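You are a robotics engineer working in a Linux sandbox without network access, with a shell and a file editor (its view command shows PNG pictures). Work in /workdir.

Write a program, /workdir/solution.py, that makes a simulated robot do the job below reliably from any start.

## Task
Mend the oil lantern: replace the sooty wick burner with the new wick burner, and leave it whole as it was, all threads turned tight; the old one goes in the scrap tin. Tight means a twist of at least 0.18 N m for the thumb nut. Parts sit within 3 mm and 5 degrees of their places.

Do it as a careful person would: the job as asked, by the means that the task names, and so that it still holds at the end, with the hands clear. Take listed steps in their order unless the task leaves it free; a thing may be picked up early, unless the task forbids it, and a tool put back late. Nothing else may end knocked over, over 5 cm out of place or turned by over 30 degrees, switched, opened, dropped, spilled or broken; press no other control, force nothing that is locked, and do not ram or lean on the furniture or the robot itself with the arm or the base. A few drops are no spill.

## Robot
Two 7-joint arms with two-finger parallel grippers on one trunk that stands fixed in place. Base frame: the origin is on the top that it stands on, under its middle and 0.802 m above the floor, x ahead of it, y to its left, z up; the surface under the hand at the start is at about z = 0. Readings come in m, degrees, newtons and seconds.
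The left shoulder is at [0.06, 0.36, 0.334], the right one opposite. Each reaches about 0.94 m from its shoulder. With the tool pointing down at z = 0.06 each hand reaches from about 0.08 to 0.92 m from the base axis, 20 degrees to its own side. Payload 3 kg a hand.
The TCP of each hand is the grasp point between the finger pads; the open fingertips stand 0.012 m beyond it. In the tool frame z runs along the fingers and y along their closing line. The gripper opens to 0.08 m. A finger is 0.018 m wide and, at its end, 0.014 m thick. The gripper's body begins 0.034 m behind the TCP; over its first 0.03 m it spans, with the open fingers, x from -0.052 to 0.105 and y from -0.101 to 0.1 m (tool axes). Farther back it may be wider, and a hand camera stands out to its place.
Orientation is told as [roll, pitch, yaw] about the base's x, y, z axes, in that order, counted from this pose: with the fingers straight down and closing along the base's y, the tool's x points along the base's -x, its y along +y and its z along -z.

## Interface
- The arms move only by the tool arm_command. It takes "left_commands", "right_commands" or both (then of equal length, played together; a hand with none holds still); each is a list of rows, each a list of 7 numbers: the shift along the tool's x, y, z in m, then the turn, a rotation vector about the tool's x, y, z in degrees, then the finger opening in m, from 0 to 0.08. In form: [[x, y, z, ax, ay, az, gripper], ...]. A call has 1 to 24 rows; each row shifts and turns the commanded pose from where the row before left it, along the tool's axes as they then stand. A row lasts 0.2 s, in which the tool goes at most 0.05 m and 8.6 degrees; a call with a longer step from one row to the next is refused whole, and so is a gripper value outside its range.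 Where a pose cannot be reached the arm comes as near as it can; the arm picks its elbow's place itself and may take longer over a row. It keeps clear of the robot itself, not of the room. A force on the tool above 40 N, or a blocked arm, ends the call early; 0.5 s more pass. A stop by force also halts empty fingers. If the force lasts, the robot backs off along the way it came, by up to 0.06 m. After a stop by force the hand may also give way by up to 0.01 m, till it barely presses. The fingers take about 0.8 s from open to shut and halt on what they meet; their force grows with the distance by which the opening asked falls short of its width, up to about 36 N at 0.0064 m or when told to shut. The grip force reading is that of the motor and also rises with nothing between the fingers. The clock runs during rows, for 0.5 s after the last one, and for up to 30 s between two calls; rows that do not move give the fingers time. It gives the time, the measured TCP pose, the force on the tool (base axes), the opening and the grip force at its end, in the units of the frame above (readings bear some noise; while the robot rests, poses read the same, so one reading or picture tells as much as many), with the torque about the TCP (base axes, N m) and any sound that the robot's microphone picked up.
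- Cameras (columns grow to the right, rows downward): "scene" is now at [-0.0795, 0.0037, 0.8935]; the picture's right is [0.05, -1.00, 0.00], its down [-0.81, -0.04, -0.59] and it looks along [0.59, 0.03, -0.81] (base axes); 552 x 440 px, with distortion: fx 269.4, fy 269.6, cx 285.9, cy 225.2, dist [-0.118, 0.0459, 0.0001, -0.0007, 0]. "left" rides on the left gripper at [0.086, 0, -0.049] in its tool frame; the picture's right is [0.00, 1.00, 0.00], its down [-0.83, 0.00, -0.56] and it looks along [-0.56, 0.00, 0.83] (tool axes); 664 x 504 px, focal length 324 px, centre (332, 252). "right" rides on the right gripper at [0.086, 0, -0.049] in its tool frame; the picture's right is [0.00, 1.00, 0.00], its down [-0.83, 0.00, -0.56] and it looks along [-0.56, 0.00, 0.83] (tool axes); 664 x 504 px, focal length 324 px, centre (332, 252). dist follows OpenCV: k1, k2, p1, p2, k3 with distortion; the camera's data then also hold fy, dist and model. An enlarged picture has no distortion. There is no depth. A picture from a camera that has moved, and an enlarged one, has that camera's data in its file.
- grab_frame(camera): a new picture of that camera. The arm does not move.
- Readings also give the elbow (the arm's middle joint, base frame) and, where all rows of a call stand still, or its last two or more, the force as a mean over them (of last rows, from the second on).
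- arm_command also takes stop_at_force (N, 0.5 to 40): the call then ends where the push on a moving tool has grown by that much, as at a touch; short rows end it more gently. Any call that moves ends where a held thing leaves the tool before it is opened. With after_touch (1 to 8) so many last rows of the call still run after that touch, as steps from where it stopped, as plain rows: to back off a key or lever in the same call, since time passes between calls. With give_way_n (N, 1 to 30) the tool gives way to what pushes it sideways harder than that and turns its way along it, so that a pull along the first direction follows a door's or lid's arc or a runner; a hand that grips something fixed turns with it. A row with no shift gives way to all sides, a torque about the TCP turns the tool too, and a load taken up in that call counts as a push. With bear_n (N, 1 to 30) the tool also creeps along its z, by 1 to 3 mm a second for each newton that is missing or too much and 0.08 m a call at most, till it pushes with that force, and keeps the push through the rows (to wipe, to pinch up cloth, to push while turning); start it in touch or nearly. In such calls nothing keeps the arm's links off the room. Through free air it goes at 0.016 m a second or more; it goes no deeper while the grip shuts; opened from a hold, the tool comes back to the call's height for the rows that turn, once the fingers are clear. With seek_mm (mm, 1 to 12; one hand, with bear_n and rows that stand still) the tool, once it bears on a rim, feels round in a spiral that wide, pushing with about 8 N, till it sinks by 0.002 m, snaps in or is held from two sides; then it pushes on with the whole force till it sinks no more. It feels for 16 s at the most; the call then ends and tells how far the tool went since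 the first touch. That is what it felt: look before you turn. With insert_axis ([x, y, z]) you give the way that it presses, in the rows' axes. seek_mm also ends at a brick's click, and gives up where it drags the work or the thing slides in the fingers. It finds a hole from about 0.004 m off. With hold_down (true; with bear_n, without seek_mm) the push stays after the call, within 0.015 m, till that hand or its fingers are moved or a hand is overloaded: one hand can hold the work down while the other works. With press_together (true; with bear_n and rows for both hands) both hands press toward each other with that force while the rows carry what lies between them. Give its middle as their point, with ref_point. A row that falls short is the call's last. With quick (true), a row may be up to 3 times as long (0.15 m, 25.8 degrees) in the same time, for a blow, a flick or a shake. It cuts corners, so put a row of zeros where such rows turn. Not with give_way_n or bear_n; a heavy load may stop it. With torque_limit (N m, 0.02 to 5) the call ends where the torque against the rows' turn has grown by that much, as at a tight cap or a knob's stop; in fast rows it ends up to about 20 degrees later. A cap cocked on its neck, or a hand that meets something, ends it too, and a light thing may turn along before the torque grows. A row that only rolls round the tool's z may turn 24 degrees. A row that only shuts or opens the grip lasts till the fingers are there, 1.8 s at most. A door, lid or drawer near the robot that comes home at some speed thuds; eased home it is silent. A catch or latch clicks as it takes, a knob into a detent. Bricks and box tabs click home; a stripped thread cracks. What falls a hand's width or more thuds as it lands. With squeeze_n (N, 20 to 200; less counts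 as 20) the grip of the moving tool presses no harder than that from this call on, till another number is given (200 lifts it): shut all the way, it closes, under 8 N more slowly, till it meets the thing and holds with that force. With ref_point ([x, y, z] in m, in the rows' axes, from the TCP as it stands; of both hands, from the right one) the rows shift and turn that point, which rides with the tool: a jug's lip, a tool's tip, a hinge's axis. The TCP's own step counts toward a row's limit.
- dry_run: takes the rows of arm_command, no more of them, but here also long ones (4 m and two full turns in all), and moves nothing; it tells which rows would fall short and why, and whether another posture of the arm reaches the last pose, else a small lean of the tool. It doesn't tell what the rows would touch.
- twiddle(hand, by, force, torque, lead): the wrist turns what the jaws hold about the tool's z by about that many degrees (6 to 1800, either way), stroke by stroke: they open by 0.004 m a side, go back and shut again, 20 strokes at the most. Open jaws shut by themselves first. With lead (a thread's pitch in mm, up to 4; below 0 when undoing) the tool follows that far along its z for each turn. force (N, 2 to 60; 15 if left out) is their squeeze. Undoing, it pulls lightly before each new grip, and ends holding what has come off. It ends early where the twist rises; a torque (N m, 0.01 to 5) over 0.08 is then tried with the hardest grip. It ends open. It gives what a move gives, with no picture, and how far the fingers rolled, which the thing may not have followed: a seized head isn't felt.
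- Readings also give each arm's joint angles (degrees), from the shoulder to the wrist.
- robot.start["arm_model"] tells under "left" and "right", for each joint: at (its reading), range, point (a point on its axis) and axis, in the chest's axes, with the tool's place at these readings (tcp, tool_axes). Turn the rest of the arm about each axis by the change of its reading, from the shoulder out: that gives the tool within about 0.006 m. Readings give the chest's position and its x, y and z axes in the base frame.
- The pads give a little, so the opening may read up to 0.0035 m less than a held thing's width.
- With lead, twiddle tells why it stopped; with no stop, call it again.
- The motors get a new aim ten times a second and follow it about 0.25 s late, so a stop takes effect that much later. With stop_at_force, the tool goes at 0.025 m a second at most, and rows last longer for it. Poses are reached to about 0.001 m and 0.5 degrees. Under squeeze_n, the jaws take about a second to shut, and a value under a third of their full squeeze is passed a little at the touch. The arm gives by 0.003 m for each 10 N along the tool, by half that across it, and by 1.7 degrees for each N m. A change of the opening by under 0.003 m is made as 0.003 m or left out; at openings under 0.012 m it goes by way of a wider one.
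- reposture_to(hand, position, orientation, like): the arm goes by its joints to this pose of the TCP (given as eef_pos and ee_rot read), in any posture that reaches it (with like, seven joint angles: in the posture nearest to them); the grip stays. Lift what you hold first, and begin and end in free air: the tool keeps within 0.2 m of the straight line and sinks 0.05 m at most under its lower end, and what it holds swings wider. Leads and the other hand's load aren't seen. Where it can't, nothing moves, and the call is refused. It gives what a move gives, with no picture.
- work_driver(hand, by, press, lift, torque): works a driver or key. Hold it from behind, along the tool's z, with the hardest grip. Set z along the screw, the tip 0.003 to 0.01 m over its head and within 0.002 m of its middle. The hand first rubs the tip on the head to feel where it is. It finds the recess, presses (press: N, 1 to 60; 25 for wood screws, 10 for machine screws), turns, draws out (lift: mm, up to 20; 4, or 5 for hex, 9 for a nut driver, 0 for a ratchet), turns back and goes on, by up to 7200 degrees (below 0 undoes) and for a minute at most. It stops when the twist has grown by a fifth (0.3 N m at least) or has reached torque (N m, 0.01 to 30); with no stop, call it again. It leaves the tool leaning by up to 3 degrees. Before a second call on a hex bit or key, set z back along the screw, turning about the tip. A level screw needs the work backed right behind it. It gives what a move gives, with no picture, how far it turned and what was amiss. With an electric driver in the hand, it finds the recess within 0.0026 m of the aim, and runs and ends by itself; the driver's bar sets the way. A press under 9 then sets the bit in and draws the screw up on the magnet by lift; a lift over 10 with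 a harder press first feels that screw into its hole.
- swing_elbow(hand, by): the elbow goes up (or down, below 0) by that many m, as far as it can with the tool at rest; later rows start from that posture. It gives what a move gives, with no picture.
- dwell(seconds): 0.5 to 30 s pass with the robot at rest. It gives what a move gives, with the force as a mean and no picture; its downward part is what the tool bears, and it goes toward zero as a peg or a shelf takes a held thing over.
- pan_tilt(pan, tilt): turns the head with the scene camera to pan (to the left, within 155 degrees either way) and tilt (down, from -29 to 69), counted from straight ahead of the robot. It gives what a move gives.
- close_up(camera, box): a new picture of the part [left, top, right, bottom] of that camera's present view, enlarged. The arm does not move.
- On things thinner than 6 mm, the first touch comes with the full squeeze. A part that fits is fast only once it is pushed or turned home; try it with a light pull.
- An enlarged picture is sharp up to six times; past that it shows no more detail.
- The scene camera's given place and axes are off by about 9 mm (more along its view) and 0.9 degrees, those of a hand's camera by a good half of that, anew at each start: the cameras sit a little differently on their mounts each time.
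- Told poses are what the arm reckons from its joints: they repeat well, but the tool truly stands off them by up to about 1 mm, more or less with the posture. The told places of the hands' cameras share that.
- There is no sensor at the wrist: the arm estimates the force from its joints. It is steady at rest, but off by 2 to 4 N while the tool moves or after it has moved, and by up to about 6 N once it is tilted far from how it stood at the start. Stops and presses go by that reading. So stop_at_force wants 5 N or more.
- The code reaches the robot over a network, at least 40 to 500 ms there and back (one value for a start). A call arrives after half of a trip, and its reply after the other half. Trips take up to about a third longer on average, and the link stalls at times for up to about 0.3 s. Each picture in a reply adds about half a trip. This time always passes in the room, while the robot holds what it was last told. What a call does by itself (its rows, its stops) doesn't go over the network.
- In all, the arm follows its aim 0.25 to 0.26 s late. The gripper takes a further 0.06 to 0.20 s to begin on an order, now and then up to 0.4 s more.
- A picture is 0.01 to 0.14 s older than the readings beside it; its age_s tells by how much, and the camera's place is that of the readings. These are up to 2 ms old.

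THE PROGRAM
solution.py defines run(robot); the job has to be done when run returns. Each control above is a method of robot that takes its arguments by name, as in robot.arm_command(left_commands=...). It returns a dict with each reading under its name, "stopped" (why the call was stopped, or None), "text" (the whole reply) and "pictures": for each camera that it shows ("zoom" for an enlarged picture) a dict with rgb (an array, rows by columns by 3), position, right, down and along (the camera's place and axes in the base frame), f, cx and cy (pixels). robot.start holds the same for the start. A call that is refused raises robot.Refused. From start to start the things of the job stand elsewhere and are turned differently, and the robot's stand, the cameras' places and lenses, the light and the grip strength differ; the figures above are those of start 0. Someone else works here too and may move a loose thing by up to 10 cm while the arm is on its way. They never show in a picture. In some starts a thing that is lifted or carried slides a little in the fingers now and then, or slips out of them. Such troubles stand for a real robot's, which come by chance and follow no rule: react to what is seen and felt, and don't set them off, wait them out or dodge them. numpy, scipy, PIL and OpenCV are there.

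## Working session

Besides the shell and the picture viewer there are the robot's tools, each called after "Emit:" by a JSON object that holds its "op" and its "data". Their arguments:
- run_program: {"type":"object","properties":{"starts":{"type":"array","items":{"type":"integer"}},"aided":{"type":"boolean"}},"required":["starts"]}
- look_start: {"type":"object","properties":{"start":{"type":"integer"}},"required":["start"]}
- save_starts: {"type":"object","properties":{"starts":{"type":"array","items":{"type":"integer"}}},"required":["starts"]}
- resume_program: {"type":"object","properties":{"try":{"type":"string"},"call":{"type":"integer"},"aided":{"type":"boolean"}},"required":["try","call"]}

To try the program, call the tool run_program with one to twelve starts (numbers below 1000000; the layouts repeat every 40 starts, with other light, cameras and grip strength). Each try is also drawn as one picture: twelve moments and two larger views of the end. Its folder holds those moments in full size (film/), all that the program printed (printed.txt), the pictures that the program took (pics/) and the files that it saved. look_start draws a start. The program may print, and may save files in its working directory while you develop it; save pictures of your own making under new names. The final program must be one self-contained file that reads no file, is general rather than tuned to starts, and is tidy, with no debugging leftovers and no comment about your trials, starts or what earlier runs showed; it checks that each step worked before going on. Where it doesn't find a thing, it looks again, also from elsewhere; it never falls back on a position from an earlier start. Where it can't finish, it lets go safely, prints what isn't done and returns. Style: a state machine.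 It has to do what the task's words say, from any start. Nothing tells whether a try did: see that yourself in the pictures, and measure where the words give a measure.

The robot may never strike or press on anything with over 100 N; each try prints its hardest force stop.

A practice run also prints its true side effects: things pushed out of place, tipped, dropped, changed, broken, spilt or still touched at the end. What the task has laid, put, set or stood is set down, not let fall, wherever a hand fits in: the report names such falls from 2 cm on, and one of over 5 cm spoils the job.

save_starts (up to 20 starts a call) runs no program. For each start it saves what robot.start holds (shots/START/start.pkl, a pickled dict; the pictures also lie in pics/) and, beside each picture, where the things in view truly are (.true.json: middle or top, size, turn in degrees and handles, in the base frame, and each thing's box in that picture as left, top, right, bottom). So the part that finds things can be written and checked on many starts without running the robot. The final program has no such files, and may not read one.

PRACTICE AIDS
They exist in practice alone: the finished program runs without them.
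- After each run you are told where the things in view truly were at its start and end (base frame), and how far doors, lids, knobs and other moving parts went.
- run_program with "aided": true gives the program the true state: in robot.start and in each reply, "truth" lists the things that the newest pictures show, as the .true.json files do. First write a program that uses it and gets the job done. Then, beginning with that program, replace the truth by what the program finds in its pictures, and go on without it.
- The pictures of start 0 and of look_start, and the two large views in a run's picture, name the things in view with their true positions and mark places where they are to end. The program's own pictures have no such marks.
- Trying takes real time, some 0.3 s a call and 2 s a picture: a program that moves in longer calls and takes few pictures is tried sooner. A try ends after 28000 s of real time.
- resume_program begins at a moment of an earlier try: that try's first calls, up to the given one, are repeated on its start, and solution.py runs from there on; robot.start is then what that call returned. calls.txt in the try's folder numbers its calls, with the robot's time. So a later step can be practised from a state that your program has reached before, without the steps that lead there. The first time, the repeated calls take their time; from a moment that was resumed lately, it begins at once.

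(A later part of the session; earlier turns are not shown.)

```bash
cd /workdir; sed -n 1,560p dev/core.py
```

```text
"""Mend the oil lantern: take it apart, swap its wick burner, and put it together again.

The right arm does the work and its hand camera guides it: things are found by fitting the outlines
of their known shapes to the pictures. Lengths are in metres and angles in degrees. A pose is a 4 x 4
matrix; that of a thing lies at the middle of its foot, that of the hand is upright while the fingers
point down, with x the way the camera looks and y along the closing line.
"""
from collections import Counter, namedtuple
from contextlib import suppress
from enum import Enum, auto
from functools import lru_cache
from itertools import product
from typing import NamedTuple

import cv2
import numpy as np
from numpy.linalg import inv, norm
from scipy.ndimage import gaussian_filter1d
from scipy.spatial import ConvexHull
from scipy.spatial.distance import cdist
from scipy.spatial.transform import Rotation


class Setback(Exception):
    """A step did not work, so the task in hand has to be taken up afresh."""


# ---------------------------------------------------------------------------------------- geometry

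def rigid(shift=(0, 0, 0), turn=(0, 0, 0)):
    pose = np.eye(4)
    pose[:3, :3] = Rotation.from_rotvec(turn, degrees=True).as_matrix()
    pose[:3, 3] = shift
    return pose


def stance(position, yaw=0.0, pitch=0.0, roll=0.0):
    pose = rigid(position)
    pose[:3, :3] = Rotation.from_euler("xyz", (roll, pitch, yaw), degrees=True).as_matrix()
    return pose


def angles(pose):
    """Yaw, pitch and roll, with the yaw counted along the wrist's range of travel."""
    roll, pitch, yaw = Rotation.from_matrix(pose[:3, :3]).as_euler("xyz", degrees=True)
    return np.array([(yaw + 125) % 360 - 125, pitch, roll])


def coordinates(pose):
    return np.r_[pose[:3, 3], angles(pose)]


def yaw_of(pose):
    return angles(pose)[0]


def tilt_of(pose):
    return np.degrees(np.arccos(np.clip(pose[2, 2], -1, 1)))


def heading_of(vector):
    return np.degrees(np.arctan2(vector[1], vector[0]))


def turn_between(first, second):
    """The lesser turn from the one yaw to the other."""
    return (second - first + 180) % 360 - 180


def raised(pose, height):
    return rigid((0, 0, height)) @ pose


def carry(pose, points):
    return np.asarray(points) @ pose[:3, :3].T + pose[:3, 3]


def unit(angle):
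    return np.stack([np.cos(np.radians(angle)), np.sin(np.radians(angle))], -1)


def ticks(reach, step):
    return np.arange(-round(reach / step), round(reach / step) + 1) * step


def lattice(xs, ys, zs=(0.0,)):
    return np.stack(np.meshgrid(xs, ys, zs), -1).reshape(-1, 3)


# ------------------------------------------------------------------------------------------ shapes
# A shape is a list of convex parts. A part's cue names what sets it off from its surroundings
# ("-" for the lack of it, None for a part that only hides others); a flat mark is not solid.
# Of an arc, only the stretch of outline counts that faces up (1) or down (-1) the shape's axis.

Part = namedtuple("Part", "points cue solid arc", defaults=(True, 0))


def lathe(cue, *profile, x=0.0, arc=0):
    ring = unit(np.arange(0, 360, 7.5))
    points = [np.c_[ring * radius + (x, 0), np.full(len(ring), z)] for radius, z in profile]
    return Part(np.vstack(points), cue, len(profile) > 1, arc)


def block(cue, half_x, half_y, low, high, rounding=0.0):
    corners = lattice((rounding - half_x, half_x - rounding), (rounding - half_y, half_y - rounding), (low, high))
    if rounding:
        corners = np.vstack([corners + (*rounding * way, 0) for way in unit(np.arange(0, 360, 30))])
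    return Part(corners, cue)


def placed(shape, pose, seen=True):
    parts = [part._replace(points=carry(pose, part.points)) for part in shape]
    return parts if seen else [Part(part.points, None) for part in parts]


def points_of(shape, pose):
    return carry(pose, np.vstack([part.points for part in shape]))


def lowest(shape, pose):
    return points_of(shape, pose)[:, 2].min()


LEVEL = 0.01  # top of the work board
DECK, RING_TOP, SOCKET_TOP, POST_TOP, PLATE_TOP, STUD_TOP = 0.04, 0.0483, 0.0503, 0.1412, 0.1452, 0.156
POST_X, BASE_RADIUS, KNOB_RADIUS = 0.052, 0.0677, 0.0195
THREAD_LENGTH = 0.006
TIN_FLOOR, TIN_RIM = 0.004, 0.03
LOWEST_GRIP = 0.017  # of the TCP over the board
TIN_HALF, BOARD_HALF = np.array([0.065, 0.05]), np.array([0.185, 0.45])

BOARD = [block("grey", *BOARD_HALF, -0.001, 0.0)]
TIN = [block("red", *TIN_HALF, 0.0, TIN_RIM, rounding=0.01)]
FRAME = [lathe("green", (BASE_RADIUS, 0.028), (0.058, DECK)), lathe("-light", (0.0283, RING_TOP))]
FRAME += [lathe("green", (0.00495, DECK), (0.00495, POST_TOP), x=x) for x in (-POST_X, POST_X)]
POSTS = lattice((-POST_X, POST_X), (0,), np.arange(STUD_TOP - 0.003, DECK, -0.005))
SOCKET = [lathe("light", (0.0151, SOCKET_TOP)), lathe("-light", (0.0112, SOCKET_TOP))]


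def stud(foot, x):
    return lathe("-green", (0.00295, foot), (0.00295, STUD_TOP - 0.001), (0.002, STUD_TOP), x=x)


def burner(body, wick):
    return [lathe(body, (0.0104, 0.0), (0.0104, 0.01)),
            lathe(body, (0.0159, 0.0101), (0.0159, 0.0257), (0.005, 0.0336)),
            lathe(wick, (0.0042, 0.0336), (0.0042, 0.0455))]


class Kind(NamedTuple):
    shape: list
    radius: float
    height: float
    grip: float  # height of the TCP over the foot
    width: float  # opening of the fingers while they hold it
    gap: float  # opening of the fingers to take it
    lead_in: float  # how far it drops from the brink of its seat
    sure: float  # least quality of a fit that counts as seeing it
    plain: float = 0.48  # the same, where it may lie any way up
    squeeze: float = 200
    askew: float = 0.4  # how far from square to its axis it can be gripped, as a sine
    rights: float = 20  # greatest tilt from which it comes upright by itself
    rests: tuple = (90, 180)  # tilts at which it stays

    @property
    def silhouette(self):
        """The shape with all of its parts showing, as they do against the bare board."""
        return [part._replace(cue=part.cue or self.shape[0].cue) for part in self.shape]


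NUT = Kind([lathe("gold", (0.0055, 0.0), (0.0055, 0.004)), lathe("gold", (0.0125, 0.004), (0.0125, 0.0152)),
            lathe("light", (0.0125, 0.0152), arc=-1),
            lathe("-light", (0.00325, 0.0152)), lathe("-light", (0.00325, 0.0))],
           radius=0.013, height=0.015, grip=0.017, width=0.0245, gap=0.036, lead_in=0.004, sure=0.4, askew=1)
HOOD = Kind([block("green", 0.06585, 0.02885, 0.0, 0.004),
             lathe(None, (0.016, 0.0041), (KNOB_RADIUS, 0.028), (KNOB_RADIUS, 0.033), (0.008, 0.038))],
            radius=0.072, height=0.039, grip=0.0275, width=0.037, gap=0.052, lead_in=0.015, sure=0.45,
            rights=45, rests=(110, 154))
CHIMNEY = Kind([lathe("glass", (0.0275, 0.0), arc=-1), lathe("-glass", (0.0245, 0.0), arc=1),
                lathe("-glass", (0.0275, 0.1), arc=-1), lathe("glass", (0.0275, 0.1), arc=1),
                lathe(None, (0.0275, 0.0), (0.0275, 0.1))._replace(solid=False)],
               radius=0.028, height=0.1, grip=0.091, width=0.055, gap=0.08, lead_in=0.009, sure=0.22,
               plain=0.23, squeeze=20)
NEW_BURNER = Kind(burner("gold", "-gold"),
                  radius=0.016, height=0.046, grip=0.0235, width=0.0305, gap=0.048, lead_in=0.01, sure=0.35, askew=0.6)
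OLD_BURNER = NEW_BURNER._replace(shape=burner("soot", "soot"), sure=0.25)


def resting(kind, place, tilt, heading):
    """The pose of a thing that rests on this place, with its top leaning toward the heading."""
    pose = stance((0, 0, 0), heading, tilt) @ rigid((0, 0, -kind.height / 2), (0, 0, 90))
    return rigid(place) @ raised(pose, -lowest(kind.shape, pose))


def grip_point(kind, pose):
    """Where the TCP goes to take a thing however it lies, with the fingertips clear of what bears it."""
    place = carry(pose, (0, 0, kind.grip))
    return np.r_[place[:2], max(place[2], lowest(kind.shape, pose) + LOWEST_GRIP)]


def right_way_up(pose, before):
    """The two ends of the chimney look alike; its top is the one that points as before, or the way it fell."""
    end_for_end = pose @ rigid((0, 0, CHIMNEY.height), (180, 0, 0))
    way = before[:3, 2] + np.r_[((pose + end_for_end) / 2 - before)[:2, 3], 0] / CHIMNEY.height * (tilt_of(before) < 45)
    upright = abs(pose[2, 2]) > 0.5
    return pose if (pose[2, 2] if upright else pose[:3, 2] @ way) > 0 else end_for_end


# ------------------------------------------------------------------------------------------ vision

LENS = (-0.086, 0, 0.049)  # in the hand's frame
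CUES = {
    "gold": lambda r, g, b, v: np.clip(np.minimum(1.5 * g - 0.5 * r - b, r - b) / v / 0.3, 0, 1),
    "green": lambda r, g, b, v: np.clip((g - np.maximum(r, b)) / v / 0.12, 0, 1),
    "red": lambda r, g, b, v: np.clip((r - 2 * g + b) / v / 0.4, 0, 1),
    "grey": lambda r, g, b, v: np.clip(1.4 - (v - 0.08 - np.minimum(np.minimum(r, g), b)) / v / 0.25, 0, 1),
    "glass": lambda r, g, b, v: np.clip((2 * g - r - b) / v / 0.07, -0.3, 3),
    "soot": lambda r, g, b, v: np.clip((0.75 - v) / 0.3, 0, 1) * np.clip(1.5 - abs(2 * g - r - b) / v / 0.15, 0, 1),
    "light": lambda r, g, b, v: np.log(v) / 0.5,
}


def sample(image, pixels):
    pixels = pixels.astype(np.float32)
    return cv2.remap(image, pixels[..., 0], pixels[..., 1], cv2.INTER_LINEAR, borderMode=cv2.BORDER_REPLICATE)


def grey_of(picture):
    """The colour that the camera gives to the grey board."""
    colours = picture["rgb"][:2 * len(picture["rgb"]) // 3].reshape(-1, 3).astype(float)
    top = colours.max(1)
    plain = (top - colours.min(1) < 0.2 * top) & (top > np.median(top)) & (top < 252)
    return np.median(colours[plain] if plain.any() else colours, 0)


class Hull:
    """The outline of a convex part in a picture."""

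    def __init__(self, pixels):
        self.order = cv2.convexHull(pixels.astype(np.float32), returnPoints=False).ravel()
        self.corners = pixels[self.order]
        sides = np.roll(self.corners, -1, 0) - self.corners
        self.lengths = norm(sides, axis=1) + 1e-9
        self.normals = sides[:, ::-1] * (1, -1) / self.lengths[:, None]

    def covers(self, pixels):
        return (pixels @ self.normals.T - (self.corners * self.normals).sum(1)).max(1) < 2

    def spread(self, points):
        """Points of the part, evenly spread along this outline, with their normals in the picture."""
        ends = np.cumsum(self.lengths)
        count = int(np.clip(ends[-1] / 4, 12, 150))
        along = (np.arange(count) + 0.5) * ends[-1] / count
        side = np.searchsorted(ends, along)
        share = ((ends[side] - along) / self.lengths[side])[:, None]
        corners = points[self.order]
        return share * corners[side] + (1 - share) * np.roll(corners, -1, 0)[side], self.normals[side]


class View:
    """A picture with its camera. Screens are the outlines of things close in front of the lens."""

    def __init__(self, picture, hand, mount, grey):
        self.hand = hand
        self.told = rigid(carry(hand, LENS))
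        axes = np.column_stack([picture[name] for name in ("right", "down", "along")])
        self.told[:3, :3] = Rotation.from_matrix(axes).as_matrix()
        self.camera = self.told @ mount
        self.focal = picture["f"]
        self.centre = np.array([picture["cx"], picture["cy"]]) - 0.5
        self.rgb = (picture["rgb"] / grey).astype(np.float32)
        self.size = np.array(self.rgb.shape[1::-1])
        self.screens = []
        self.cues = {}

    def local(self, points):
        return (points - self.camera[:3, 3]) @ self.camera[:3, :3]

    def pixels(self, points):
        local = self.local(points)
        return self.centre + self.focal * local[..., :2] / np.maximum(local[..., 2:], 0.01)

    def screen(self, points):
        self.screens.append(Hull(self.pixels(points)))

    def paint_out(self, points):
        """Paints a convex thing over with the board's grey."""
        corners = Hull(self.pixels(points)).corners.astype(np.int32)
        cv2.fillConvexPoly(self.rgb, corners, (1, 1, 1))
        cv2.polylines(self.rgb, [corners], True, (1, 1, 1), 10)
        self.cues = {}

    def shows(self, pixels):
        shown = ((pixels > 3) & (pixels < self.size - 4)).all(1)
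        for hull in self.screens:
            shown &= ~hull.covers(pixels)
        return shown

    def cue(self, name, blur=0.7):
        if (name, blur) not in self.cues:
            if name.startswith("-"):
                image = -self.cue(name[1:], blur)
            elif blur > 0.7:
                image = cv2.GaussianBlur(self.cue(name), (0, 0), blur)
            else:
                r, g, b = cv2.split(cv2.GaussianBlur(self.rgb, (0, 0), blur))
                image = CUES[name](r, g, b, np.maximum(np.maximum(r, g), b) + 0.08)
            self.cues[name, blur] = image
        return self.cues[name, blur]

    def outline(self, shape, pose):
        """Yields the cue, points and picture normals of each stretch of outline that should show."""
        hulls = [Hull(self.pixels(carry(pose, part.points))) for part in shape]
        eye_height = (inv(pose) @ self.camera)[2, 3]
        for part, hull in zip(shape, hulls):
            if part.cue is None:
                continue
            points, normals = hull.spread(part.points)
            pixels = self.pixels(carry(pose, points))
            shown = self.shows(pixels)
            if part.arc:
                way = self.pixels(carry(pose, points + (0, 0, 0.001 * part.arc))) - pixels
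                shown &= (way * normals).sum(1) > 0.35 * norm(way, axis=1)
            for other, other_hull in zip(shape, hulls):
                if other.solid and other is not part:
                    heights, z = other.points[:, 2], points[:, 2]
                    in_front = np.where(eye_height > z, heights.max() - z, z - heights.min()) > 1e-4
                    shown &= ~(other_hull.covers(pixels) & (in_front | (other.cue == part.cue)))
            if shown.any():
                yield part.cue, points[shown], normals[shown]

    def edges(self, cue, pixels, normals, span):
        """How far along each normal the best edge with that cue lies, and whether there is one."""
        steps = ticks(span + 3, 0.5)
        lines = pixels[:, None] + steps[:, None] * normals[:, None]
        level = sample(self.cue(cue), lines)
        if cue.endswith("glass"):
            slope = -gaussian_filter1d(level, 3, axis=1, order=1)
        else:
            slope = norm(gaussian_filter1d(sample(self.rgb, lines), 1.4, axis=1, order=1), axis=2)
        before, here, after, offsets = slope[:, 4:-6], slope[:, 5:-5], slope[:, 6:-4], steps[5:-5]
        fall = level[:, :-10] - level[:, 10:]
        is_edge = (here >= before) & (here > after) & (fall > 0.25)
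        score = is_edge * np.minimum(fall, 0.8) * np.sqrt(abs(here)) / (1 + (offsets / span) ** 2)
        best = np.arange(len(pixels)), score.argmax(1)
        bend = np.minimum(before[best] - 2 * here[best] + after[best], -1e-9)
        return offsets[best[1]] + 0.25 * np.clip((before[best] - after[best]) / bend, -1, 1), score[best] > 0

    def contrast(self, shape, pose, shifts, blur):
        """How well the shape stands out from the picture at each of these shifts of its pose, 0 to 1."""
        total, count = np.zeros(len(shifts)), 10
        for cue, points, normals in self.outline(shape, pose):
            pixels = self.pixels(carry(pose, points[::2]) + shifts[:, None])
            image, step = self.cue(cue, blur), 1.5 * blur * normals[::2]
            total += np.clip(2 * (sample(image, pixels - step) - sample(image, pixels + step)), 0, 1).sum(1)
            count += len(step)
        return total / count


# Slack is how far a fit may shift and turn a pose along and about its own axes.
STANDING = (0.02, 0.02, 0, 0, 0, 0)
TURNING = (0.02, 0.02, 0, 0, 0, 10)
RISING = (0.02, 0.02, 0.02, 0, 0, 0)
FREE = (0.02, 0.02, 0.02, 15, 15, 15)
FIXED = (0, 0, 0, 0, 0, 0)

Sighting = namedtuple("Sighting", "pose quality")


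def fit(views, shape, pose, slack, spans=(8, 5, 3, 2), mount_slack=FIXED):
    """Fits the shape's outline to the edges in the views; the quality is the share of it that meets one.

    With mount_slack, the place of the camera on the hand is fitted too and the views are put right.
    """
    scale = np.r_[slack, mount_slack] * np.tile(np.repeat((1, np.pi / 180), 3), 2)
    gone = np.zeros(12)
    for span in spans:
        slopes, misses, count = [np.zeros((0, 12))], [np.zeros(0)], 10
        for view in views:
            for cue, points, normals in view.outline(shape, pose):
                world = carry(pose, points)
                offsets, seen = view.edges(cue, view.pixels(world), normals, span)
                local = view.local(world)
                depth = local[:, 2:]
                pull = view.focal / depth * np.c_[normals, -(normals * local[:, :2] / depth).sum(1)]
                own = pull @ view.camera[:3, :3].T @ pose[:3, :3]
                slopes.append(np.c_[own, np.cross(points, own), -pull, -np.cross(local, pull)][seen] * scale)
                misses.append(offsets[seen])
                count += len(points)
        slopes, misses = np.vstack(slopes), np.concatenate(misses)
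        step = np.zeros(12)
        for width in (span, span / 2, span / 4, span / 4):
            weighted = slopes.T / (1 + ((misses - slopes @ step) / width) ** 2) ** 2 / span
            step = np.linalg.solve(weighted @ slopes + np.eye(12), weighted @ misses - gone)
        gone += step
        change = step * scale
        pose = pose @ rigid(change[:3], np.degrees(change[3:6]))
        for view in views:
            view.camera = view.camera @ rigid(change[6:9], np.degrees(change[9:]))
    return Sighting(pose, np.sum(abs(misses - slopes @ step) < 1.2) / count)


def locate(views, shape, guesses, shifts, slack, blur=3, tries=4, avoid=(), credible=lambda pose: True):
    """Tries every guess at every shift, except at the places to avoid, and fits from the likeliest."""
    ranked = []
    for guess in guesses:
        scores = sum(view.contrast(shape, guess, shifts, blur) for view in views)
        for place in avoid:
            scores[norm(points_of(shape, guess).mean(0) + shifts - place, axis=1) < 0.022] = 0
        ranked.append((scores.max(), rigid(shifts[scores.argmax()]) @ guess))
    ranked.sort(key=lambda entry: -entry[0])
    fits = [fit(views, shape, pose, slack, (4 * blur, 2 * blur, 4, 3, 2)) for _, pose in ranked[:tries]]
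    return max((Sighting(pose, quality * credible(pose)) for pose, quality in fits), key=lambda seen: seen.quality)


def search(views, shape, places, yaws=None, blur=3, reach=0.05):
    """Seeks an upright shape within reach of any of these places."""
    guesses = [stance(place, yaw) for place in places for yaw in ((0,) if yaws is None else yaws)]
    offsets = ticks(reach, blur / 700)
    return locate(views, shape, guesses, lattice(offsets, offsets), STANDING if yaws is None else TURNING, blur)


# --------------------------------------------------------------------------------------------- arm

TOOL_AXES = np.array([-1, 1, -1])
FULLY_OPEN = 0.08
PALM, WRIST = 0.034, 0.21  # behind the TCP
FINGERTIPS = lattice((-0.009, 0.009), (-0.014, 0.014), (-0.012,))  # when shut
FOREARM_END = np.array([(0.088 + 0.058 * x, y, 0.058 * z)  # from the wrist: back, to the left and up
                        for x, z in unit(np.arange(180, 361, 30)) for y in np.arange(-0.06, 0.11, 0.027)])


class Hand:
    """Moves one hand, and keeps count of the pose that it was last told to take (its aim)."""

    def __init__(self, robot, side):
        self.robot, self.side, self.reply = robot, side, robot.start
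        self.aim = self.pose
        self.gap = FULLY_OPEN
        self.rows = []

    def reading(self, name):
        return np.array(self.reply[f"{self.side}_{name}"])

    @property
    def pose(self):
        return stance(self.reading("eef_pos"), *self.reading("ee_rot")[::-1])

    @property
    def width(self):
        return float(self.reading("width"))

    def row(self, shift=(0, 0, 0), turn=(0, 0, 0)):
        shift, turn = np.round(shift, 4), np.round(turn, 2)
        self.rows.append([*map(float, shift * TOOL_AXES), *map(float, turn * TOOL_AXES), self.gap])
        self.aim = self.aim @ rigid(shift, turn)

    def row_to(self, pose):
        step = inv(self.aim) @ pose
        self.row(step[:3, 3], Rotation.from_matrix(step[:3, :3]).as_rotvec(degrees=True))

    def send(self, **options):
        """Plays the rows that were lined up; tells whether the call was stopped."""
        rows, self.rows = self.rows, []
        self.reply = self.robot.arm_command(**{f"{self.side}_commands": rows}, **options)
        stopped = self.reply["stopped"]
        if stopped and "row's line" in stopped:
            self.aim[2, 3] = self.pose[2, 3]
        elif stopped:
            self.aim = self.pose
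        return bool(stopped)

    def move(self, target, pace=0.04, **options):
        """Goes straight to the target, easing in and out; tells whether it fell short.

        Half of what the hand misses its aim by is made good in the next move.
        """
        for _ in range(5):
            start = coordinates(self.aim)
            way = coordinates(target) - start
            count = max(norm(way[:3]) / pace, norm(way[3:]) / 7.5)
            part = 1 / max(np.ceil(count / 19), 1)
            shares = np.r_[1, 2, np.full(int(count * part), 3), 2, 1] if count > 0.5 else np.ones(1)
            for share in np.cumsum(shares) / shares.sum():
                point = start + share * part * way
                self.row_to(stance(point[:3], *point[3:]))
            self.row()
            if self.send(**options):
                return True
            miss = coordinates(self.pose) - coordinates(self.aim)
            arrived = norm(miss[:3]) < 0.002 and norm(miss[3:]) < 1.5
            point = coordinates(self.aim) + (0.5 if arrived else 1) * miss
            self.aim = stance(point[:3], *point[3:])
            if arrived and part == 1:
                return False
        return True

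    def reposture(self, place, joints):
        self.reply = self.robot.reposture_to(hand=self.side, position=list(place), orientation=[0, 0, 0],
                                             like=list(joints))
        self.aim = self.pose

    def press(self, depth, force):
        """Feels its way straight down; tells whether it met anything."""
        count = int(np.clip(depth / 0.0015, 1, 22))
        for _ in range(count):
            self.row_to(raised(self.aim, -depth / count))
        self.row()
        return self.send(stop_at_force=force)

    def grip(self, gap, **options):
        self.gap = gap
        self.row()
        self.row()
        self.send(**options)
        return self.width

    def roll(self, angle, step=22.5):
        count = int(np.ceil(abs(angle) / step - 1e-6))
        for _ in range(count):
            self.row(turn=(0, 0, angle / count))
        self.row()


@lru_cache
def hand_outside(gap):
    """Points on the outside of the hand and the wrist, and the bounding planes of each part, in the hand's frame."""
    finger = ((0, PALM), (0, -0.012), (0.018, -0.012), (0.032, 0.008), (0.048, 0.024))
    fingers = [[(x, side * (gap / 2 + y), z) for x in (-0.009, 0.009) for y, z in finger] for side in (-1, 1)]
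    body = lattice((-0.032, 0, 0.032), ticks(0.104, 0.013), (PALM, 0.08))
    keel = ((-0.105, 0.08), (-0.105, 0.056), (-0.09, 0.047), (-0.07, 0.036),
            (-0.05, PALM), (0.052, 0.05), (0.052, 0.08))
    spine = [(x, y, z) for x, z in keel for y in (-0.022, 0, 0.022)]
    wrist = [(*0.06 * way, z) for way in unit(np.arange(0, 360, 20)) for z in (0.11, 0.15, 0.19, 0.23, 0.27)]
    parts = (*fingers, body, spine, wrist)
    return np.vstack(parts), [ConvexHull(part).equations for part in parts]


def finger_faces(gap):
    """The sides of the two fingers that face the camera, in the hand's frame."""
    face = np.array([(0, -0.012), (0.014, -0.012), (0.07, 0.04), (0.03, 0.04), (0, 0.012)]) + (gap / 2, 0)
    return [np.c_[np.full(len(face), -0.009), face * (side, 1)] for side in (-1, 1)]


# ------------------------------------------------------------------------------------------- bench

REACH = 0.77  # from the shoulder, with the fingers straight down and the elbow well up
STROKE = 90  # of the wrist on a nut
PITCHES = np.arange(-33, 58, 3)  # at which the hand stays clear of the board at its lowest grip
LEANS = (-33, -24, -15, -7, 0, 7, 15, 24, 33, 45)  # pitches that are tried for getting at a thing
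LIFTS = lattice((0,), (0,), (0, 0.008))
SNUG = -0.002  # room with which the hand just gets by, as its outside is drawn a little large
GUTTER = 0.03
CLUTTER_TOP = LEVEL + 0.011
AIRSPACE = BOARD_HALF + (0.14, 0.08)  # over and round the board, free of furniture


def best_pitch(kind, grasp):
    """The pitch of the hand at which a thing held like this is best set down, and what is then amiss.
```

```bash
cd /workdir; sed -n 560,1120p dev/core.py
```

```text
    Upright is best, on its side comes next, and upside down is the worst that is stable.
    """
    tilts = np.array([tilt_of(stance((0, 0, 0), pitch=pitch) @ grasp) for pitch in PITCHES])
    amiss = np.min([40 * tilts / kind.rights, *(2 * abs(tilts - rest) + 0.45 * rest for rest in kind.rests)], 0)
    amiss += 0.05 * abs(PITCHES)
    return PITCHES[amiss.argmin()], amiss.min()


class Thing:
    """A part of the lantern, with its seat there."""

    def __init__(self, name, kind, seat, fitted=True):
        self.name, self.kind, self.seat, self.fitted = name, kind, rigid(seat), fitted
        self.pose = None  # where it was last seen off its seat
        self.spot = None  # where it is to be parked
        self.rise = 0.0  # how far a nut has come up its stud
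        self.astray = False  # it may lie anywhere and any way up
        self.fell = False  # it came to lie where it does by a fall
        self.missed = 0  # how often it was looked for in vain since it was last held


class Bench:
    """What is known of the things on the work board, and of the room that they leave the hand."""

    def __init__(self, shoulder):
        self.shoulder = shoulder
        self.board = self.lantern = self.tin = None
        self.clutter = np.zeros((0, 2))  # places on the board that are not bare
        self.blocked = []  # poses that the hand did not get to
        self.gutter = GUTTER  # how far the table is known to be free on the robot's side of the board
        self.nuts = [Thing(f"{which} thumb nut", NUT, (x, 0, PLATE_TOP))
                     for which, x in (("first", -POST_X), ("second", POST_X))]
        self.hood = Thing("hood", HOOD, (0, 0, POST_TOP))
        self.chimney = Thing("chimney", CHIMNEY, (0, 0, DECK))
        self.old = Thing("sooty burner", OLD_BURNER, (0, 0, DECK))
        self.new = Thing("new burner", NEW_BURNER, (0, 0, DECK), fitted=False)
        self.things = [*self.nuts, self.hood, self.chimney, self.old, self.new]

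    def all_over(self, margin=0.0):
        return carry(self.board, lattice(np.arange(-0.15 - margin, 0.2 + margin, 0.1), ticks(0.4 + margin, 0.1)))

    def seat_of(self, thing):
        return self.lantern @ raised(thing.seat, thing.rise)

    def pose_of(self, thing):
        return self.seat_of(thing) if thing.fitted else thing.pose

    def lantern_shape(self):
        shape = FRAME + ([] if self.old.fitted or self.new.fitted else SOCKET)
        for nut in self.nuts:
            if not nut.fitted:
                shape.append(stud(PLATE_TOP if self.hood.fitted else POST_TOP, nut.seat[0, 3]))
        for thing in self.things:
            if thing.fitted:
                shape += placed(thing.kind.shape, raised(thing.seat, thing.rise), thing not in (self.old, self.chimney))
        return shape

    def lantern_top(self):
        return LEVEL + (POST_TOP + HOOD.height if self.hood.fitted else STUD_TOP)

    def ways_to_lie(self, thing, places, tilts):
        """Poses in which a fallen thing may have come to rest: at these places, or on the lantern."""
        ledges = carry(self.lantern, lattice((-0.04, 0.04), (0,), (DECK + 0.004, PLATE_TOP)))
        return [resting(thing.kind, place, tilt, heading) for place in (*places, *ledges) for tilt in tilts
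                for heading in np.arange(0, 360, 15 if thing.kind.height > 0.05 or thing is self.hood else 30)
                if tilt % 180 or not heading or (thing is self.hood and heading < 180)]

    def could_rest(self, thing, pose):
        """Whether a thing at this pose would neither be sunk in what bears it nor float."""
        middle, bottom = points_of(thing.kind.shape, pose).mean(0), lowest(thing.kind.shape, pose)
        floor = LEVEL * (abs(carry(inv(self.board), middle)[:2]) < BOARD_HALF - 0.02).all()
        return bottom > floor - 0.004 and (bottom < LEVEL + TIN_RIM or norm((middle - self.lantern[:3, 3])[:2]) < 0.08)

    def is_seated(self, thing):
        off = inv(self.lantern @ thing.seat) @ thing.pose
        square = abs(off[1, 0]) < 0.1 or thing is not self.hood
        down = off[2, 3] < 0.003 + THREAD_LENGTH * (thing.kind is NUT)
        return square and down and tilt_of(off) < 8 and norm(off[:2, 3]) < 0.003

    def is_in_tin(self, thing):
        middle = carry(inv(self.tin) @ thing.pose, (0, 0, thing.kind.height / 2))
        return (abs(middle[:2]) < TIN_HALF - 0.01).all()

    def stands_free(self, thing):
        """Whether the thing stands upright on the board where the hand can take it from straight above."""
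        foot = thing.pose[:3, 3]
        hand = stance(foot + (0, 0, thing.kind.grip), self.pick_yaw(thing))
        room = self.clearance(hand, thing.kind.gap, self.obstacles(thing))
        return tilt_of(thing.pose) < 12 and abs(foot[2] - LEVEL) < 0.003 and room > 0.004

    def obstacles(self, but, place=None):
        """Upright cylinders, as x, y, top and radius, round everything but one thing; of the clutter, what is near."""
        rim = [(x, y) for x in ticks(TIN_HALF[0], 0.013) for y in (-TIN_HALF[1], TIN_HALF[1])]
        rim += [(x, y) for x in (-TIN_HALF[0], TIN_HALF[0]) for y in ticks(TIN_HALF[1], 0.0125)]
        found = [(self.tin, (x, y, TIN_RIM), 0.007) for x, y in rim]
        found += [(self.lantern, (0, 0, DECK), BASE_RADIUS), (self.lantern, (0, 0, RING_TOP), 0.032),
                  (self.lantern, (0, 0, SOCKET_TOP), 0.02)]
        for thing in self.things:
            if thing is not but:
                pose, kind = self.pose_of(thing), thing.kind
                found.append((pose, (0, 0, kind.height), KNOB_RADIUS if thing is self.hood else kind.radius))
                if thing is self.hood:
                    found += [(pose, (x, y, 0.004), 0.017) for x in ticks(0.052, 0.026) for y in (-0.015, 0.015)]
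        near = norm(self.clutter - (self.pose_of(but)[:3, 3] if place is None else place)[:2], axis=1) < 0.11
        return np.array([(*carry(pose, top), radius) for pose, top, radius in found]
                        + [(x, y, CLUTTER_TOP, 0.0035) for x, y in self.clutter[near]])

    def forearm_points(self, pose):
        """Points round the end of the forearm, which stands off the hand's axis toward the shoulder."""
        wrist, axis = carry(pose, (0, 0, WRIST)), pose[:3, 2]
        back = np.r_[self.shoulder - wrist[:2], 0]
        left = np.cross(back, axis) / norm(np.cross(back, axis))
        return wrist + FOREARM_END @ np.array([np.cross(axis, left), left, axis])

    def clearance(self, pose, gap, obstacles):
        """The room that the hand has at this pose and opening, within the arm's reach and the wrist's travel.

        Whatever stands between the board and the robot counts as a steep slope. Beyond the board's
        airspace, and where the hand was stopped before, there is little room.
        """
        points, parts = hand_outside(gap)
        points = np.vstack([carry(pose, points), self.forearm_points(pose)])
        posts = carry(inv(pose) @ self.lantern, POSTS)
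        aside = cdist(points[:, :2], obstacles[:, :2]) - obstacles[:, 3]
        above = points[:, None, 2] - obstacles[:, 2]
        local = carry(inv(self.board), points)
        inside = (AIRSPACE - abs(np.c_[local[:, 0].clip(0), local[:, 1]])).min()
        marks, (yaw, pitch, _) = lattice((-0.1, 0), (-0.05, 0.05), (0, WRIST)), angles(pose)
        return min(np.maximum(aside, 10 * above).min(), 0.005 + max(inside, 0.05 * inside),
                   *((posts @ planes[:, :3].T + planes[:, 3]).max(1).min() - 0.005 for planes in parts),
                   *(0.1 * abs(carry(pose, marks) - carry(other, marks)).max() - 0.003 for other in self.blocked),
                   np.maximum((abs(local[:, :2]) - BOARD_HALF).max(1), 10 * local[:, 2]).min(),
                   (local[:, 0] + BOARD_HALF[0] + self.gutter + 0.4 * local[:, 2]).min(),
                   self.spare_reach(pose),
                   0.003 * (yaw - self.bearing(pose[:3, 3]) + 107 + min(pitch, 0)))

    def bearing(self, place):
        return heading_of(place[:2] - self.shoulder)

    def spare_reach(self, pose):
        return REACH + 0.01 - norm(carry(pose, (0, 0, WRIST))[:2] - self.shoulder)

    def drawn_in(self, place, distance):
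        """The nearest place that is no farther than this from the shoulder."""
        distance = min(norm(place[:2] - self.shoulder), distance)
        return np.r_[self.shoulder + distance * unit(self.bearing(place)), place[2]]

    def within_wrist(self, place, yaws, sweep=0):
        """Those of these yaws, and of their opposites, that the wrist can take at this place."""
        low, high = max(self.bearing(place) - 105, -115) + sweep, min(self.bearing(place) + 195, 225) - sweep
        return [yaw for yaw in np.add.outer(yaws, (-360, -180, 0, 180, 360)).ravel() if low <= yaw <= high]

    def best_yaw(self, foot, thing, yaws=None, sweep=0):
        """The yaw that suits the wrist and leaves the upright hand most room."""
        bearing, obstacles = self.bearing(foot), self.obstacles(thing, foot)

        def merit(yaw):
            room = self.clearance(raised(stance(foot, yaw), thing.kind.grip), thing.kind.gap, obstacles)
            return min(room, 0.025) - 2e-5 * abs(yaw - bearing)

        return max(self.within_wrist(foot, bearing + ticks(80, 10) if yaws is None else yaws, sweep), key=merit)

    def pick_yaw(self, thing):
        return self.best_yaw(thing.pose[:3, 3], thing, [yaw_of(thing.pose) + 90] if thing is self.hood else None)

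    def seat_yaw(self, thing):
        """The yaw at which the hand gets at a thing on the lantern, past the posts and the knob."""
        turns = (90,) if thing is self.hood else (0,) if thing.kind is NUT else (-35, 35)
        return self.best_yaw(self.seat_of(thing)[:3, 3], thing, yaw_of(self.lantern) + np.array(turns),
                             sweep=STROKE / 2 * (thing.kind is NUT))

    def leaning(self, place, yaw):
        """The pose of the hand at a place, or as near as it gets, with the fingers leaning outward if it is far."""
        place = self.drawn_in(place, REACH + 0.11)
        lean = 250 * max(norm(place[:2] - self.shoulder) - REACH + 0.01, 0)
        return rigid(place, (*lean * unit(self.bearing(place) - 90), 0)) @ stance((0, 0, 0), yaw)

    def grips_on(self, thing):
        """Yields poses of the hand round a thing however it lies, each with what speaks against it.

        The closing line is level, and square to the thing's axis if that can be. The more of its fall
        can be undone with a grip, the better. A burner may also be gathered in from off its middle.
        """
        pose, kind, is_burner = thing.pose, thing.kind, thing in (self.old, self.new)
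        place = grip_point(kind, pose)
        shifts = lattice((-0.01, -0.005, 0, 0.004), ticks(0.016, 0.008), (0, 0.008)) if is_burner else LIFTS
        for yaw, pitch in product(self.within_wrist(place, heading_of(pose[:3, 2]) + np.arange(0, 180, 7.5)), LEANS):
            askew = abs(unit(yaw + 90) @ pose[:2, 2]) + (thing is self.hood) * abs(unit(yaw + 90) @ pose[:2, 1])
            grasp = inv(stance(place, yaw, pitch)) @ pose
            if askew > kind.askew and not is_burner or thing is self.hood and tilt_of(grasp) > 97:
                continue
            amiss = abs(pitch) if thing is self.old else best_pitch(kind, grasp)[1] + 0.1 * abs(pitch)
            amiss += 100 * askew + 150 * (askew > kind.askew) + 0.02 * abs(yaw - self.bearing(place))
            for shift in shifts @ np.array([(*pose[:2, 2], 0), (*unit(yaw + 90), 0), (0, 0, 1)]):
                yield amiss + 3e3 * norm(shift), stance(place + shift, yaw, pitch)

    def way_to_take(self, thing):
        """The best grip on a stray thing that there is room for, as the hand's pose and opening, or None."""
        kind, obstacles, best, least = thing.kind, self.obstacles(thing), None, np.inf
        for amiss, hand in sorted(self.grips_on(thing), key=lambda grip: grip[0]):
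            points = points_of(kind.shape, inv(hand) @ thing.pose)
            gap = max(kind.gap, round(2 * abs(points[:, 1]).max() + 0.01, 3) * (thing in (self.old, self.new)))
            if amiss < least and points[:, 2].max() < PALM - 0.002 and gap <= FULLY_OPEN:
                room = np.inf
                for back, opening in ((0, gap), (0, kind.width), (0.025, gap), (0.05, gap)):
                    if room > SNUG:
                        room = min(room, self.clearance(hand @ rigid((0, 0, back)), opening, obstacles))
                amiss += 3e4 * max(0.005 - room, 0)
                if room > SNUG and amiss < least:
                    best, least = (hand, gap), amiss
        return best

    def way_to_tip(self, hood):
        """The poses between which the shut fingers press a long edge of the upturned hood down and out, or None."""
        obstacles, ways = self.obstacles(hood), []
        for side in (-1, 1):
            edge, way = carry(hood.pose, (0, 0.025 * side, 0)), np.r_[unit(heading_of(side * hood.pose[:3, 1])), -1]
            start = edge + (0, 0, 0.021)
            end = start + way * (start[2] - lowest(HOOD.shape, hood.pose) - 0.022)
            for yaw in self.within_wrist(edge, [heading_of(way)]):
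                poses = self.leaning(start, yaw), self.leaning(end, yaw)
                room = min(self.clearance(pose, 0.0, obstacles) for pose in poses)
                if room > 0:
                    ways.append((min(room, 0.02) - edge[2], poses))
        return max(ways, key=lambda way: way[0], default=(0, None))[1]

    def way_to_shove(self, thing):
        """The poses between which the shut fingers push a thing out of a corner, or None.

        The push goes toward the open, the way the thing is least apt to roll, and as far as there is room.
        """
        pose, obstacles, points = thing.pose, self.obstacles(thing), points_of(thing.kind.shape, thing.pose)
        middle = carry(pose, (0, 0, 0 if thing is self.hood else thing.kind.height / 2))
        middle[2] = max(middle[2], points[:, 2].min() + LOWEST_GRIP, points[:, 2].max() - PALM + 0.004)
        with_thing = np.vstack([obstacles, np.c_[points, np.full(len(points), 0.005)]])
        in_the_way = obstacles[obstacles[:, 2] > points[:, 2].min() + 0.003]
        posts, axis = carry(self.lantern, POSTS), pose[:3, 1 if thing is self.hood else 2]
        pushes, ways = np.arange(0.008, 0.05, 0.008), []
        for turn in np.arange(0, 360, 20):
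            way = np.r_[unit(heading_of(axis) + turn), 0]
            goals = middle + np.outer(pushes + 0.015, way)
            space = np.min([(cdist(goals[:, :2], in_the_way[:, :2]) - in_the_way[:, 3]).min(1),
                            np.minimum.accumulate(cdist(goals, posts).min(1)) * 2 - 0.04,
                            (BOARD_HALF - abs(carry(inv(self.board), goals)[:, :2])).min(1)], 0)
            worths = np.minimum(space, 0.08) + pushes - 0.05 * abs(np.cross(axis, way)[2])
            for yaw, pitch in product(self.within_wrist(middle, heading_of(way) + np.arange(0, 180, 30)), LEANS):
< truncated lines 248-258 >
...ne))[1]

    def open_cells(self, thing, step=0.01, briefly=False):
        """Places on the board, and how much room to spare this thing and the hand round it would have there.

        Briefly, it may also lie where others are to be parked.
        """
        depths = np.arange(0.09 - BOARD_HALF[0], BOARD_HALF[0] - 0.05, step)
        cells = carry(self.board, lattice(depths, ticks(0.4, step)))
        xy, own = cells[:, :2], thing.kind
        taken = [(self.lantern[:2, 3], BASE_RADIUS, STUD_TOP), (self.tin[:2, 3], norm(TIN_HALF), TIN_RIM)]
        taken += [(pose[:2, 3], 0.02, 0) for pose in self.blocked]
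        for other in self.things:
            place = other.spot if other.fitted else other.pose[:3, 3]
            if other is not thing and place is not None and not (briefly and other.fitted):
                taken.append((place[:2], other.kind.radius, other.kind.height))
        room = np.minimum(REACH - 0.02 - norm(xy - self.shoulder, axis=1),
                          (BOARD_HALF - abs(carry(inv(self.board), cells)[:, :2])).min(1) - own.radius - 0.025)
        for place, radius, height in taken:
            apart = max(radius + own.radius + 0.04,
                        (0.12 + radius) * (height > 0.05), (0.12 + own.radius) * (own.height > 0.05))
            room = np.minimum(room, norm(xy - place, axis=1) - apart)
        if len(self.clutter):
            room = np.minimum(room, norm(xy[:, None] - self.clutter, axis=2).min(1) - own.radius - 0.03)
        return cells, room

    def free_spot(self, thing):
        cells, room = self.open_cells(thing)
        return cells[np.argmax(np.minimum(room, 0.005) - 0.02 * norm(cells - self.lantern[:3, 3], axis=1))]

    def way_to_stand(self, thing, grasp):
        """The pose of the hand that sets a stray thing down in the open.

        The thing comes upright if this grip allows it. Else it is laid with room for a grip that will,
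        even if it rolls a little.
        """
        kind, pitch = thing.kind, best_pitch(thing.kind, grasp)[0]
        down = stance((0, 0, 0), pitch=pitch)
        middle = carry(down @ grasp, (0, 0, kind.height / 2))
        down[:3, 3] = *-middle[:2], max(-lowest(kind.shape, down @ grasp), LOWEST_GRIP) + 0.002
        laid, poses = down @ grasp, [down]
        if laid[2, 2] < 0.5:
            again = stance(grip_point(kind, laid), heading_of(-laid[:3, 2]), PITCHES[0])
            poses += [again @ rigid((0, rolled, 0)) for rolled in (-0.025, 0.025)]
        cells, room = self.open_cells(thing, 0.025, briefly=len(poses) > 1)
        ways = []
        for index in np.argsort(-room)[:150]:
            obstacles = self.obstacles(thing, cells[index])
            for turn in np.arange(-75, 91 if abs(pitch) > 35 else 166, 30):
                if (turn + yaw_of(poses[-1]) + 60) % 360 < 230:
                    frame = stance(cells[index], self.bearing(cells[index]) + turn)
                    spare = min(self.clearance(frame @ pose, kind.gap, obstacles) for pose in poses)
                    ways.append((min(spare, 0.018) + 0.1 * min(room[index], 0.02) - 1e-5 * abs(turn), frame @ down))
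        return max(ways, key=lambda way: way[0])[1]


# --------------------------------------------------------------------------------------------- job

class State(Enum):
    SURVEY = auto()
    CALIBRATE = auto()
    TAKE_STOCK = auto()
    NEXT_TASK = auto()
    UNSCREW = auto()
    TAKE_OFF = auto()
    APPROACH = auto()
    PICK_UP = auto()
    PARK = auto()
    SCRAP = auto()
    FIT = auto()
    SCREW_DOWN = auto()
    TIGHTEN = auto()
    INSPECT = auto()
    FIND_LANTERN = auto()
    HUNT = auto()
    RETRIEVE = auto()
    SHOVE = auto()
    STRIP = auto()
    STAND_UP = auto()
    TURN_BACK = auto()
    GIVE_UP = auto()
    WITHDRAW = auto()
    DONE = auto()


Task = namedtuple("Task", "thing goal")

SURVEY_PLACES = [(0.47, -0.33, 0.42), (0.47, -0.15, 0.42), (0.47, 0.03, 0.42)]
EASY_PLACE, EASY_POSTURE = (0.72, -0.36, 0.33), (0, 24, 0, 88, 0, 68, 0)
IDLE_PLACE = (0.42, 0.47, 0.42)  # of the left hand
PECKS = [rigid((*0.00045 * np.sqrt(k) * unit(137.5 * k), 0), (0, 0, (0, 0.8, -0.8)[k % 3])) for k in range(14)]
TIGHT = 0.2  # N m
MAX_TURN = 22  # by which the lantern may be left turned
MAX_VISITS = 16  # to one state, for one task
MAX_SETBACKS = 40


class Job:
    """The state machine. Each state is the method of that name, and gives the state to go on with."""

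    def __init__(self, robot):
        self.robot = robot
        self.hand = Hand(robot, "right")
        shoulder = np.add(robot.start["chest position"], robot.start["arm_model"]["right"]["point"][0])
        self.bench = bench = Bench(shoulder[:2])
        self.mount, self.grey = np.eye(4), np.full(3, 180.0)
        self.overview, self.offsets, self.doubtful = [], [], []
        self.held, self.grasp = None, None
        self.first_yaw, self.lantern_lost = None, False
        self.visits, self.setbacks = Counter(), 0
        self.tasks = [Task(thing, State.PARK) for thing in (*bench.nuts, bench.hood, bench.chimney)]
        self.tasks += [Task(bench.old, State.SCRAP)]
        self.tasks += [Task(thing, State.FIT) for thing in (bench.new, bench.chimney, bench.hood, *bench.nuts)]

    def run(self):
        state = State.SURVEY
        while state is not State.DONE:
            self.visits[state] += state is not State.NEXT_TASK
            if self.visits[state] > MAX_VISITS:
                state = State.DONE if state is State.WITHDRAW else State.GIVE_UP
                continue
            try:
                state = getattr(self, state.name.lower())()
            except (Setback, ValueError, self.robot.Refused) as trouble:
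                print(f"{state.name}: {trouble}")
                state = self.after_setback(state)

    def after_setback(self, state):
        self.hand.rows, self.hand.aim = [], self.hand.pose
        self.setbacks += 1
        if state is State.WITHDRAW:
            return state
        if self.setbacks > MAX_SETBACKS:
            return State.GIVE_UP
        return State.SURVEY if self.bench.tin is None else State.NEXT_TASK

    def task_done(self):
        self.tasks.pop(0)
        self.visits.clear()
        self.doubtful, self.bench.blocked, self.bench.gutter = [], [], GUTTER
        return State.NEXT_TASK

    # ---- looking

    def look(self):
        """Takes a picture. The camera's told place is rid of its steady offset from the arm's readings."""
        picture = self.robot.grab_frame(camera="right")["pictures"]["right"]
        self.offsets.append(picture["position"] - carry(self.hand.pose, LENS))
        hand = rigid(self.offsets[-1] - np.median(self.offsets, 0)) @ self.hand.pose
        view = View(picture, hand, self.mount, self.grey)
        for face in finger_faces(self.hand.width):
            view.screen(carry(hand, face))
        return view

    def look_at(self, place, yaw):
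        """Takes a picture of a place from a little way off, at this yaw. The hand stays over the board."""
        board = self.bench.board
        spot = carry(inv(board), np.r_[place[:2] - 0.06 * unit(yaw), self.travel_height()])
        spot[:2] = spot[:2].clip(0.03 - BOARD_HALF, BOARD_HALF + (0.04, -0.03))
        self.travel(self.bench.leaning(carry(board, spot), yaw))
        return self.look()

    def look_around(self, place, turn=0):
        return [self.look_at(place, self.bench.bearing(place) + turn + side) for side in (-70, 40, 150)]

    def look_over_table(self):
        views = []
        for place in sorted(SURVEY_PLACES, key=lambda place: norm(place - self.hand.aim[:3, 3])):
            self.travel(stance(place))
            views.append(self.look())
        return views

    def see_lantern(self, view):
        """Brings the lantern's pose up to date; tells how far it was off."""
        shape, before = self.bench.lantern_shape(), self.bench.lantern
        seen = fit([view], shape, before, TURNING, spans=(4, 3, 2))
        if seen.quality < 0.6:
            guesses = [before @ stance((0, 0, 0), turn) for turn in ticks(20, 4)]
            other = locate([view], shape, guesses, lattice(ticks(0.02, 0.002), ticks(0.02, 0.002)), TURNING, blur=2)
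            seen = max(seen, other, key=lambda sighting: sighting.quality)
        if seen.quality < 0.48:
            self.lantern_lost = True
            raise Setback("the lantern is not where it was")
        self.bench.lantern = seen.pose
        return norm((seen.pose - before)[:2, 3])

    def see_held(self, view):
        """Measures how the held thing sits in the fingers, then screens it off in the view."""
        thing, hand = self.held, view.hand
        shifts = lattice(ticks(0.006, 0.001), (0,), ticks(0.009, 0.001)) @ hand[:3, :3].T
        slack = np.array((0.001, 0.005, 0.005, 3, 1, 3) if thing.kind is HOOD else (0.005, 0.001, 0.005, 0.3, 2, 0))
        seen = locate([view], thing.kind.shape, [hand @ self.grasp], shifts, slack * (1, 1, 1, 0, 0, 1), blur=2)
        guesses = [hand @ stance((0, 0, 0), yaw, pitch) @ self.grasp
                   for pitch in ticks(21, 3) for yaw in ticks(28 * (thing.kind is HOOD), 4)]
        swung = locate([view], thing.kind.shape, guesses, shifts, slack, blur=2, tries=6)
        if swung.quality > seen.quality + 0.08:
            seen = swung
        if seen.quality < max(thing.kind.sure, 0.3):
            thing.astray = True
            raise Setback(f"cannot make out the {thing.name} in the fingers")
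        self.grasp = inv(hand) @ seen.pose
        for part in thing.kind.shape:
            view.screen(carry(seen.pose, part.points))

    def see_standing(self, thing, view, leeway=0.02):
        """Checks that a loose, upright thing stands about where it should, and brings its pose up to date."""
        yaws = yaw_of(thing.pose) + ticks(20, 10) if thing.kind is HOOD else None
        seen = search([view], thing.kind.silhouette, [thing.pose[:3, 3]], yaws, reach=0.013)
        if seen.quality < thing.kind.sure or norm((seen.pose - thing.pose)[:2, 3]) > leeway:
            thing.astray = True
            thing.missed += 1
            raise Setback(f"the {thing.name} does not stand where it should")
        thing.pose = seen.pose

    def see_seated(self, thing, views):
        """Measures a thing on its seat; gives its pose."""
        seen = fit(views, thing.kind.shape, self.bench.seat_of(thing), RISING, (10, 6, 3, 2))
        if seen.quality < 0.75 * thing.kind.sure:
            thing.pose, thing.fitted, thing.astray = self.bench.seat_of(thing), False, True
            self.lantern_lost = True
            raise Setback(f"cannot make out the {thing.name} on its seat")
        if thing.kind is NUT:
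            thing.rise = seen.pose[2, 3] - (self.bench.lantern @ thing.seat)[2, 3]
        return seen.pose

    def see_fallen(self, thing, views, places, tilts=range(0, 181, 30)):
        """Seeks a thing any way up, at these places and on the lantern, but not where its like are known to be."""
        bench, shape, cue = self.bench, thing.kind.silhouette, thing.kind.shape[0].cue
        seated = fit(views, thing.kind.shape, bench.seat_of(thing), RISING, (6, 4, 3, 2))
        avoid = [points_of(other.kind.shape, bench.pose_of(other)).mean(0) for other in bench.things
                 if other is not thing and other.kind.shape[0].cue == cue]
        if cue in ("green", "glass"):
            greens = placed(FRAME, bench.lantern)
            if thing is not bench.hood:
                greens += placed(HOOD.shape, bench.pose_of(bench.hood))
            for view, part in product(views, greens):
                view.paint_out(part.points)

        def credible(pose):
            in_view = sum(view.shows(view.pixels(points_of(shape, pose))).mean() for view in views)
            return bench.could_rest(thing, pose) * min(in_view / 2, 1)

        offsets = ticks(0.05, 0.004)
        seen = locate(views, shape, bench.ways_to_lie(thing, places, tilts), lattice(offsets, offsets), FREE,
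                      tries=24, avoid=avoid + self.doubtful, credible=credible)
        if seated.quality > max(seen.quality - 0.05, thing.kind.plain):
            return seated
        return seen._replace(pose=right_way_up(seen.pose, thing.pose)) if thing is bench.chimney else seen

    # ---- moving

    def travel_height(self):
        return self.bench.lantern_top() + 0.025 + (norm(self.grasp[:3, 3]) if self.held else 0.012)

    def go(self, target, pace=0.04, **options):
        """Goes straight to the target; where it is stopped, it backs away along the way it came."""
        start = self.hand.aim
        stopped = self.hand.move(target, min(pace, 0.02) if self.held else pace, **options)
        self.check_grip()
        if stopped:
            self.bench.blocked.append(target)
            self.hand.move(start, 0.01, stop_at_force=20)
            raise Setback("the hand was stopped on its way")

    def rise(self, pace=0.04):
        if self.hand.aim[2, 3] < self.travel_height() - 0.002:
            self.go(raised(self.hand.aim, self.travel_height() - self.hand.aim[2, 3]), pace)

    def travel(self, target):
        """Goes up, across over the top of the lantern, and down to the target. Far out, the hand comes in to turn."""
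        self.rise()
        bench, start, end = self.bench, self.hand.aim, raised(target, max(self.travel_height() - target[2, 3], 0))
        way = np.linspace(coordinates(start), coordinates(end), 9)[1:-1]
        if any(bench.spare_reach(stance(point[:3], *point[3:])) < -0.01 for point in way):
            for pose in (start, end):
                self.go(stance(bench.drawn_in(pose[:3, 3], REACH - 0.03), yaw_of(pose)))
        self.go(end)
        if target[2, 3] < self.travel_height() - 0.001:
            self.go(target)

    def unwind(self):
        """Brings the arm back to an easy posture, high over the table, if its elbow or wrist has wound round."""
        joints = self.hand.reading("joint angles")
        if abs(joints[2]) > (60 if self.held else 35) or not -205 < joints[6] < 115:
            self.rise()
            self.hand.move(stance(EASY_PLACE), 0.02)
            with suppress(self.robot.Refused):
                self.hand.reposture(EASY_PLACE, EASY_POSTURE)
            self.check_grip()

    def check_grip(self):
        thing = self.held
        if thing and ("left the tool" in str(self.hand.reply["stopped"]) or self.hand.width < 0.45 * thing.kind.width):
            self.held, thing.pose, thing.astray, thing.fell = None, self.hand.pose @ self.grasp, True, True
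            raise Setback(f"the {thing.name} slipped out of the fingers")

    def pinch(self, thing):
        width = self.hand.grip(0.0, squeeze_n=thing.kind.squeeze)
        if not (0.5 < width / thing.kind.width < 1.7 if thing.astray else abs(width - thing.kind.width) < 0.004):
            thing.astray = not thing.fitted
            self.lantern_lost |= thing.fitted
            raise Setback(f"the fingers did not close on the {thing.name}")
        return width
```

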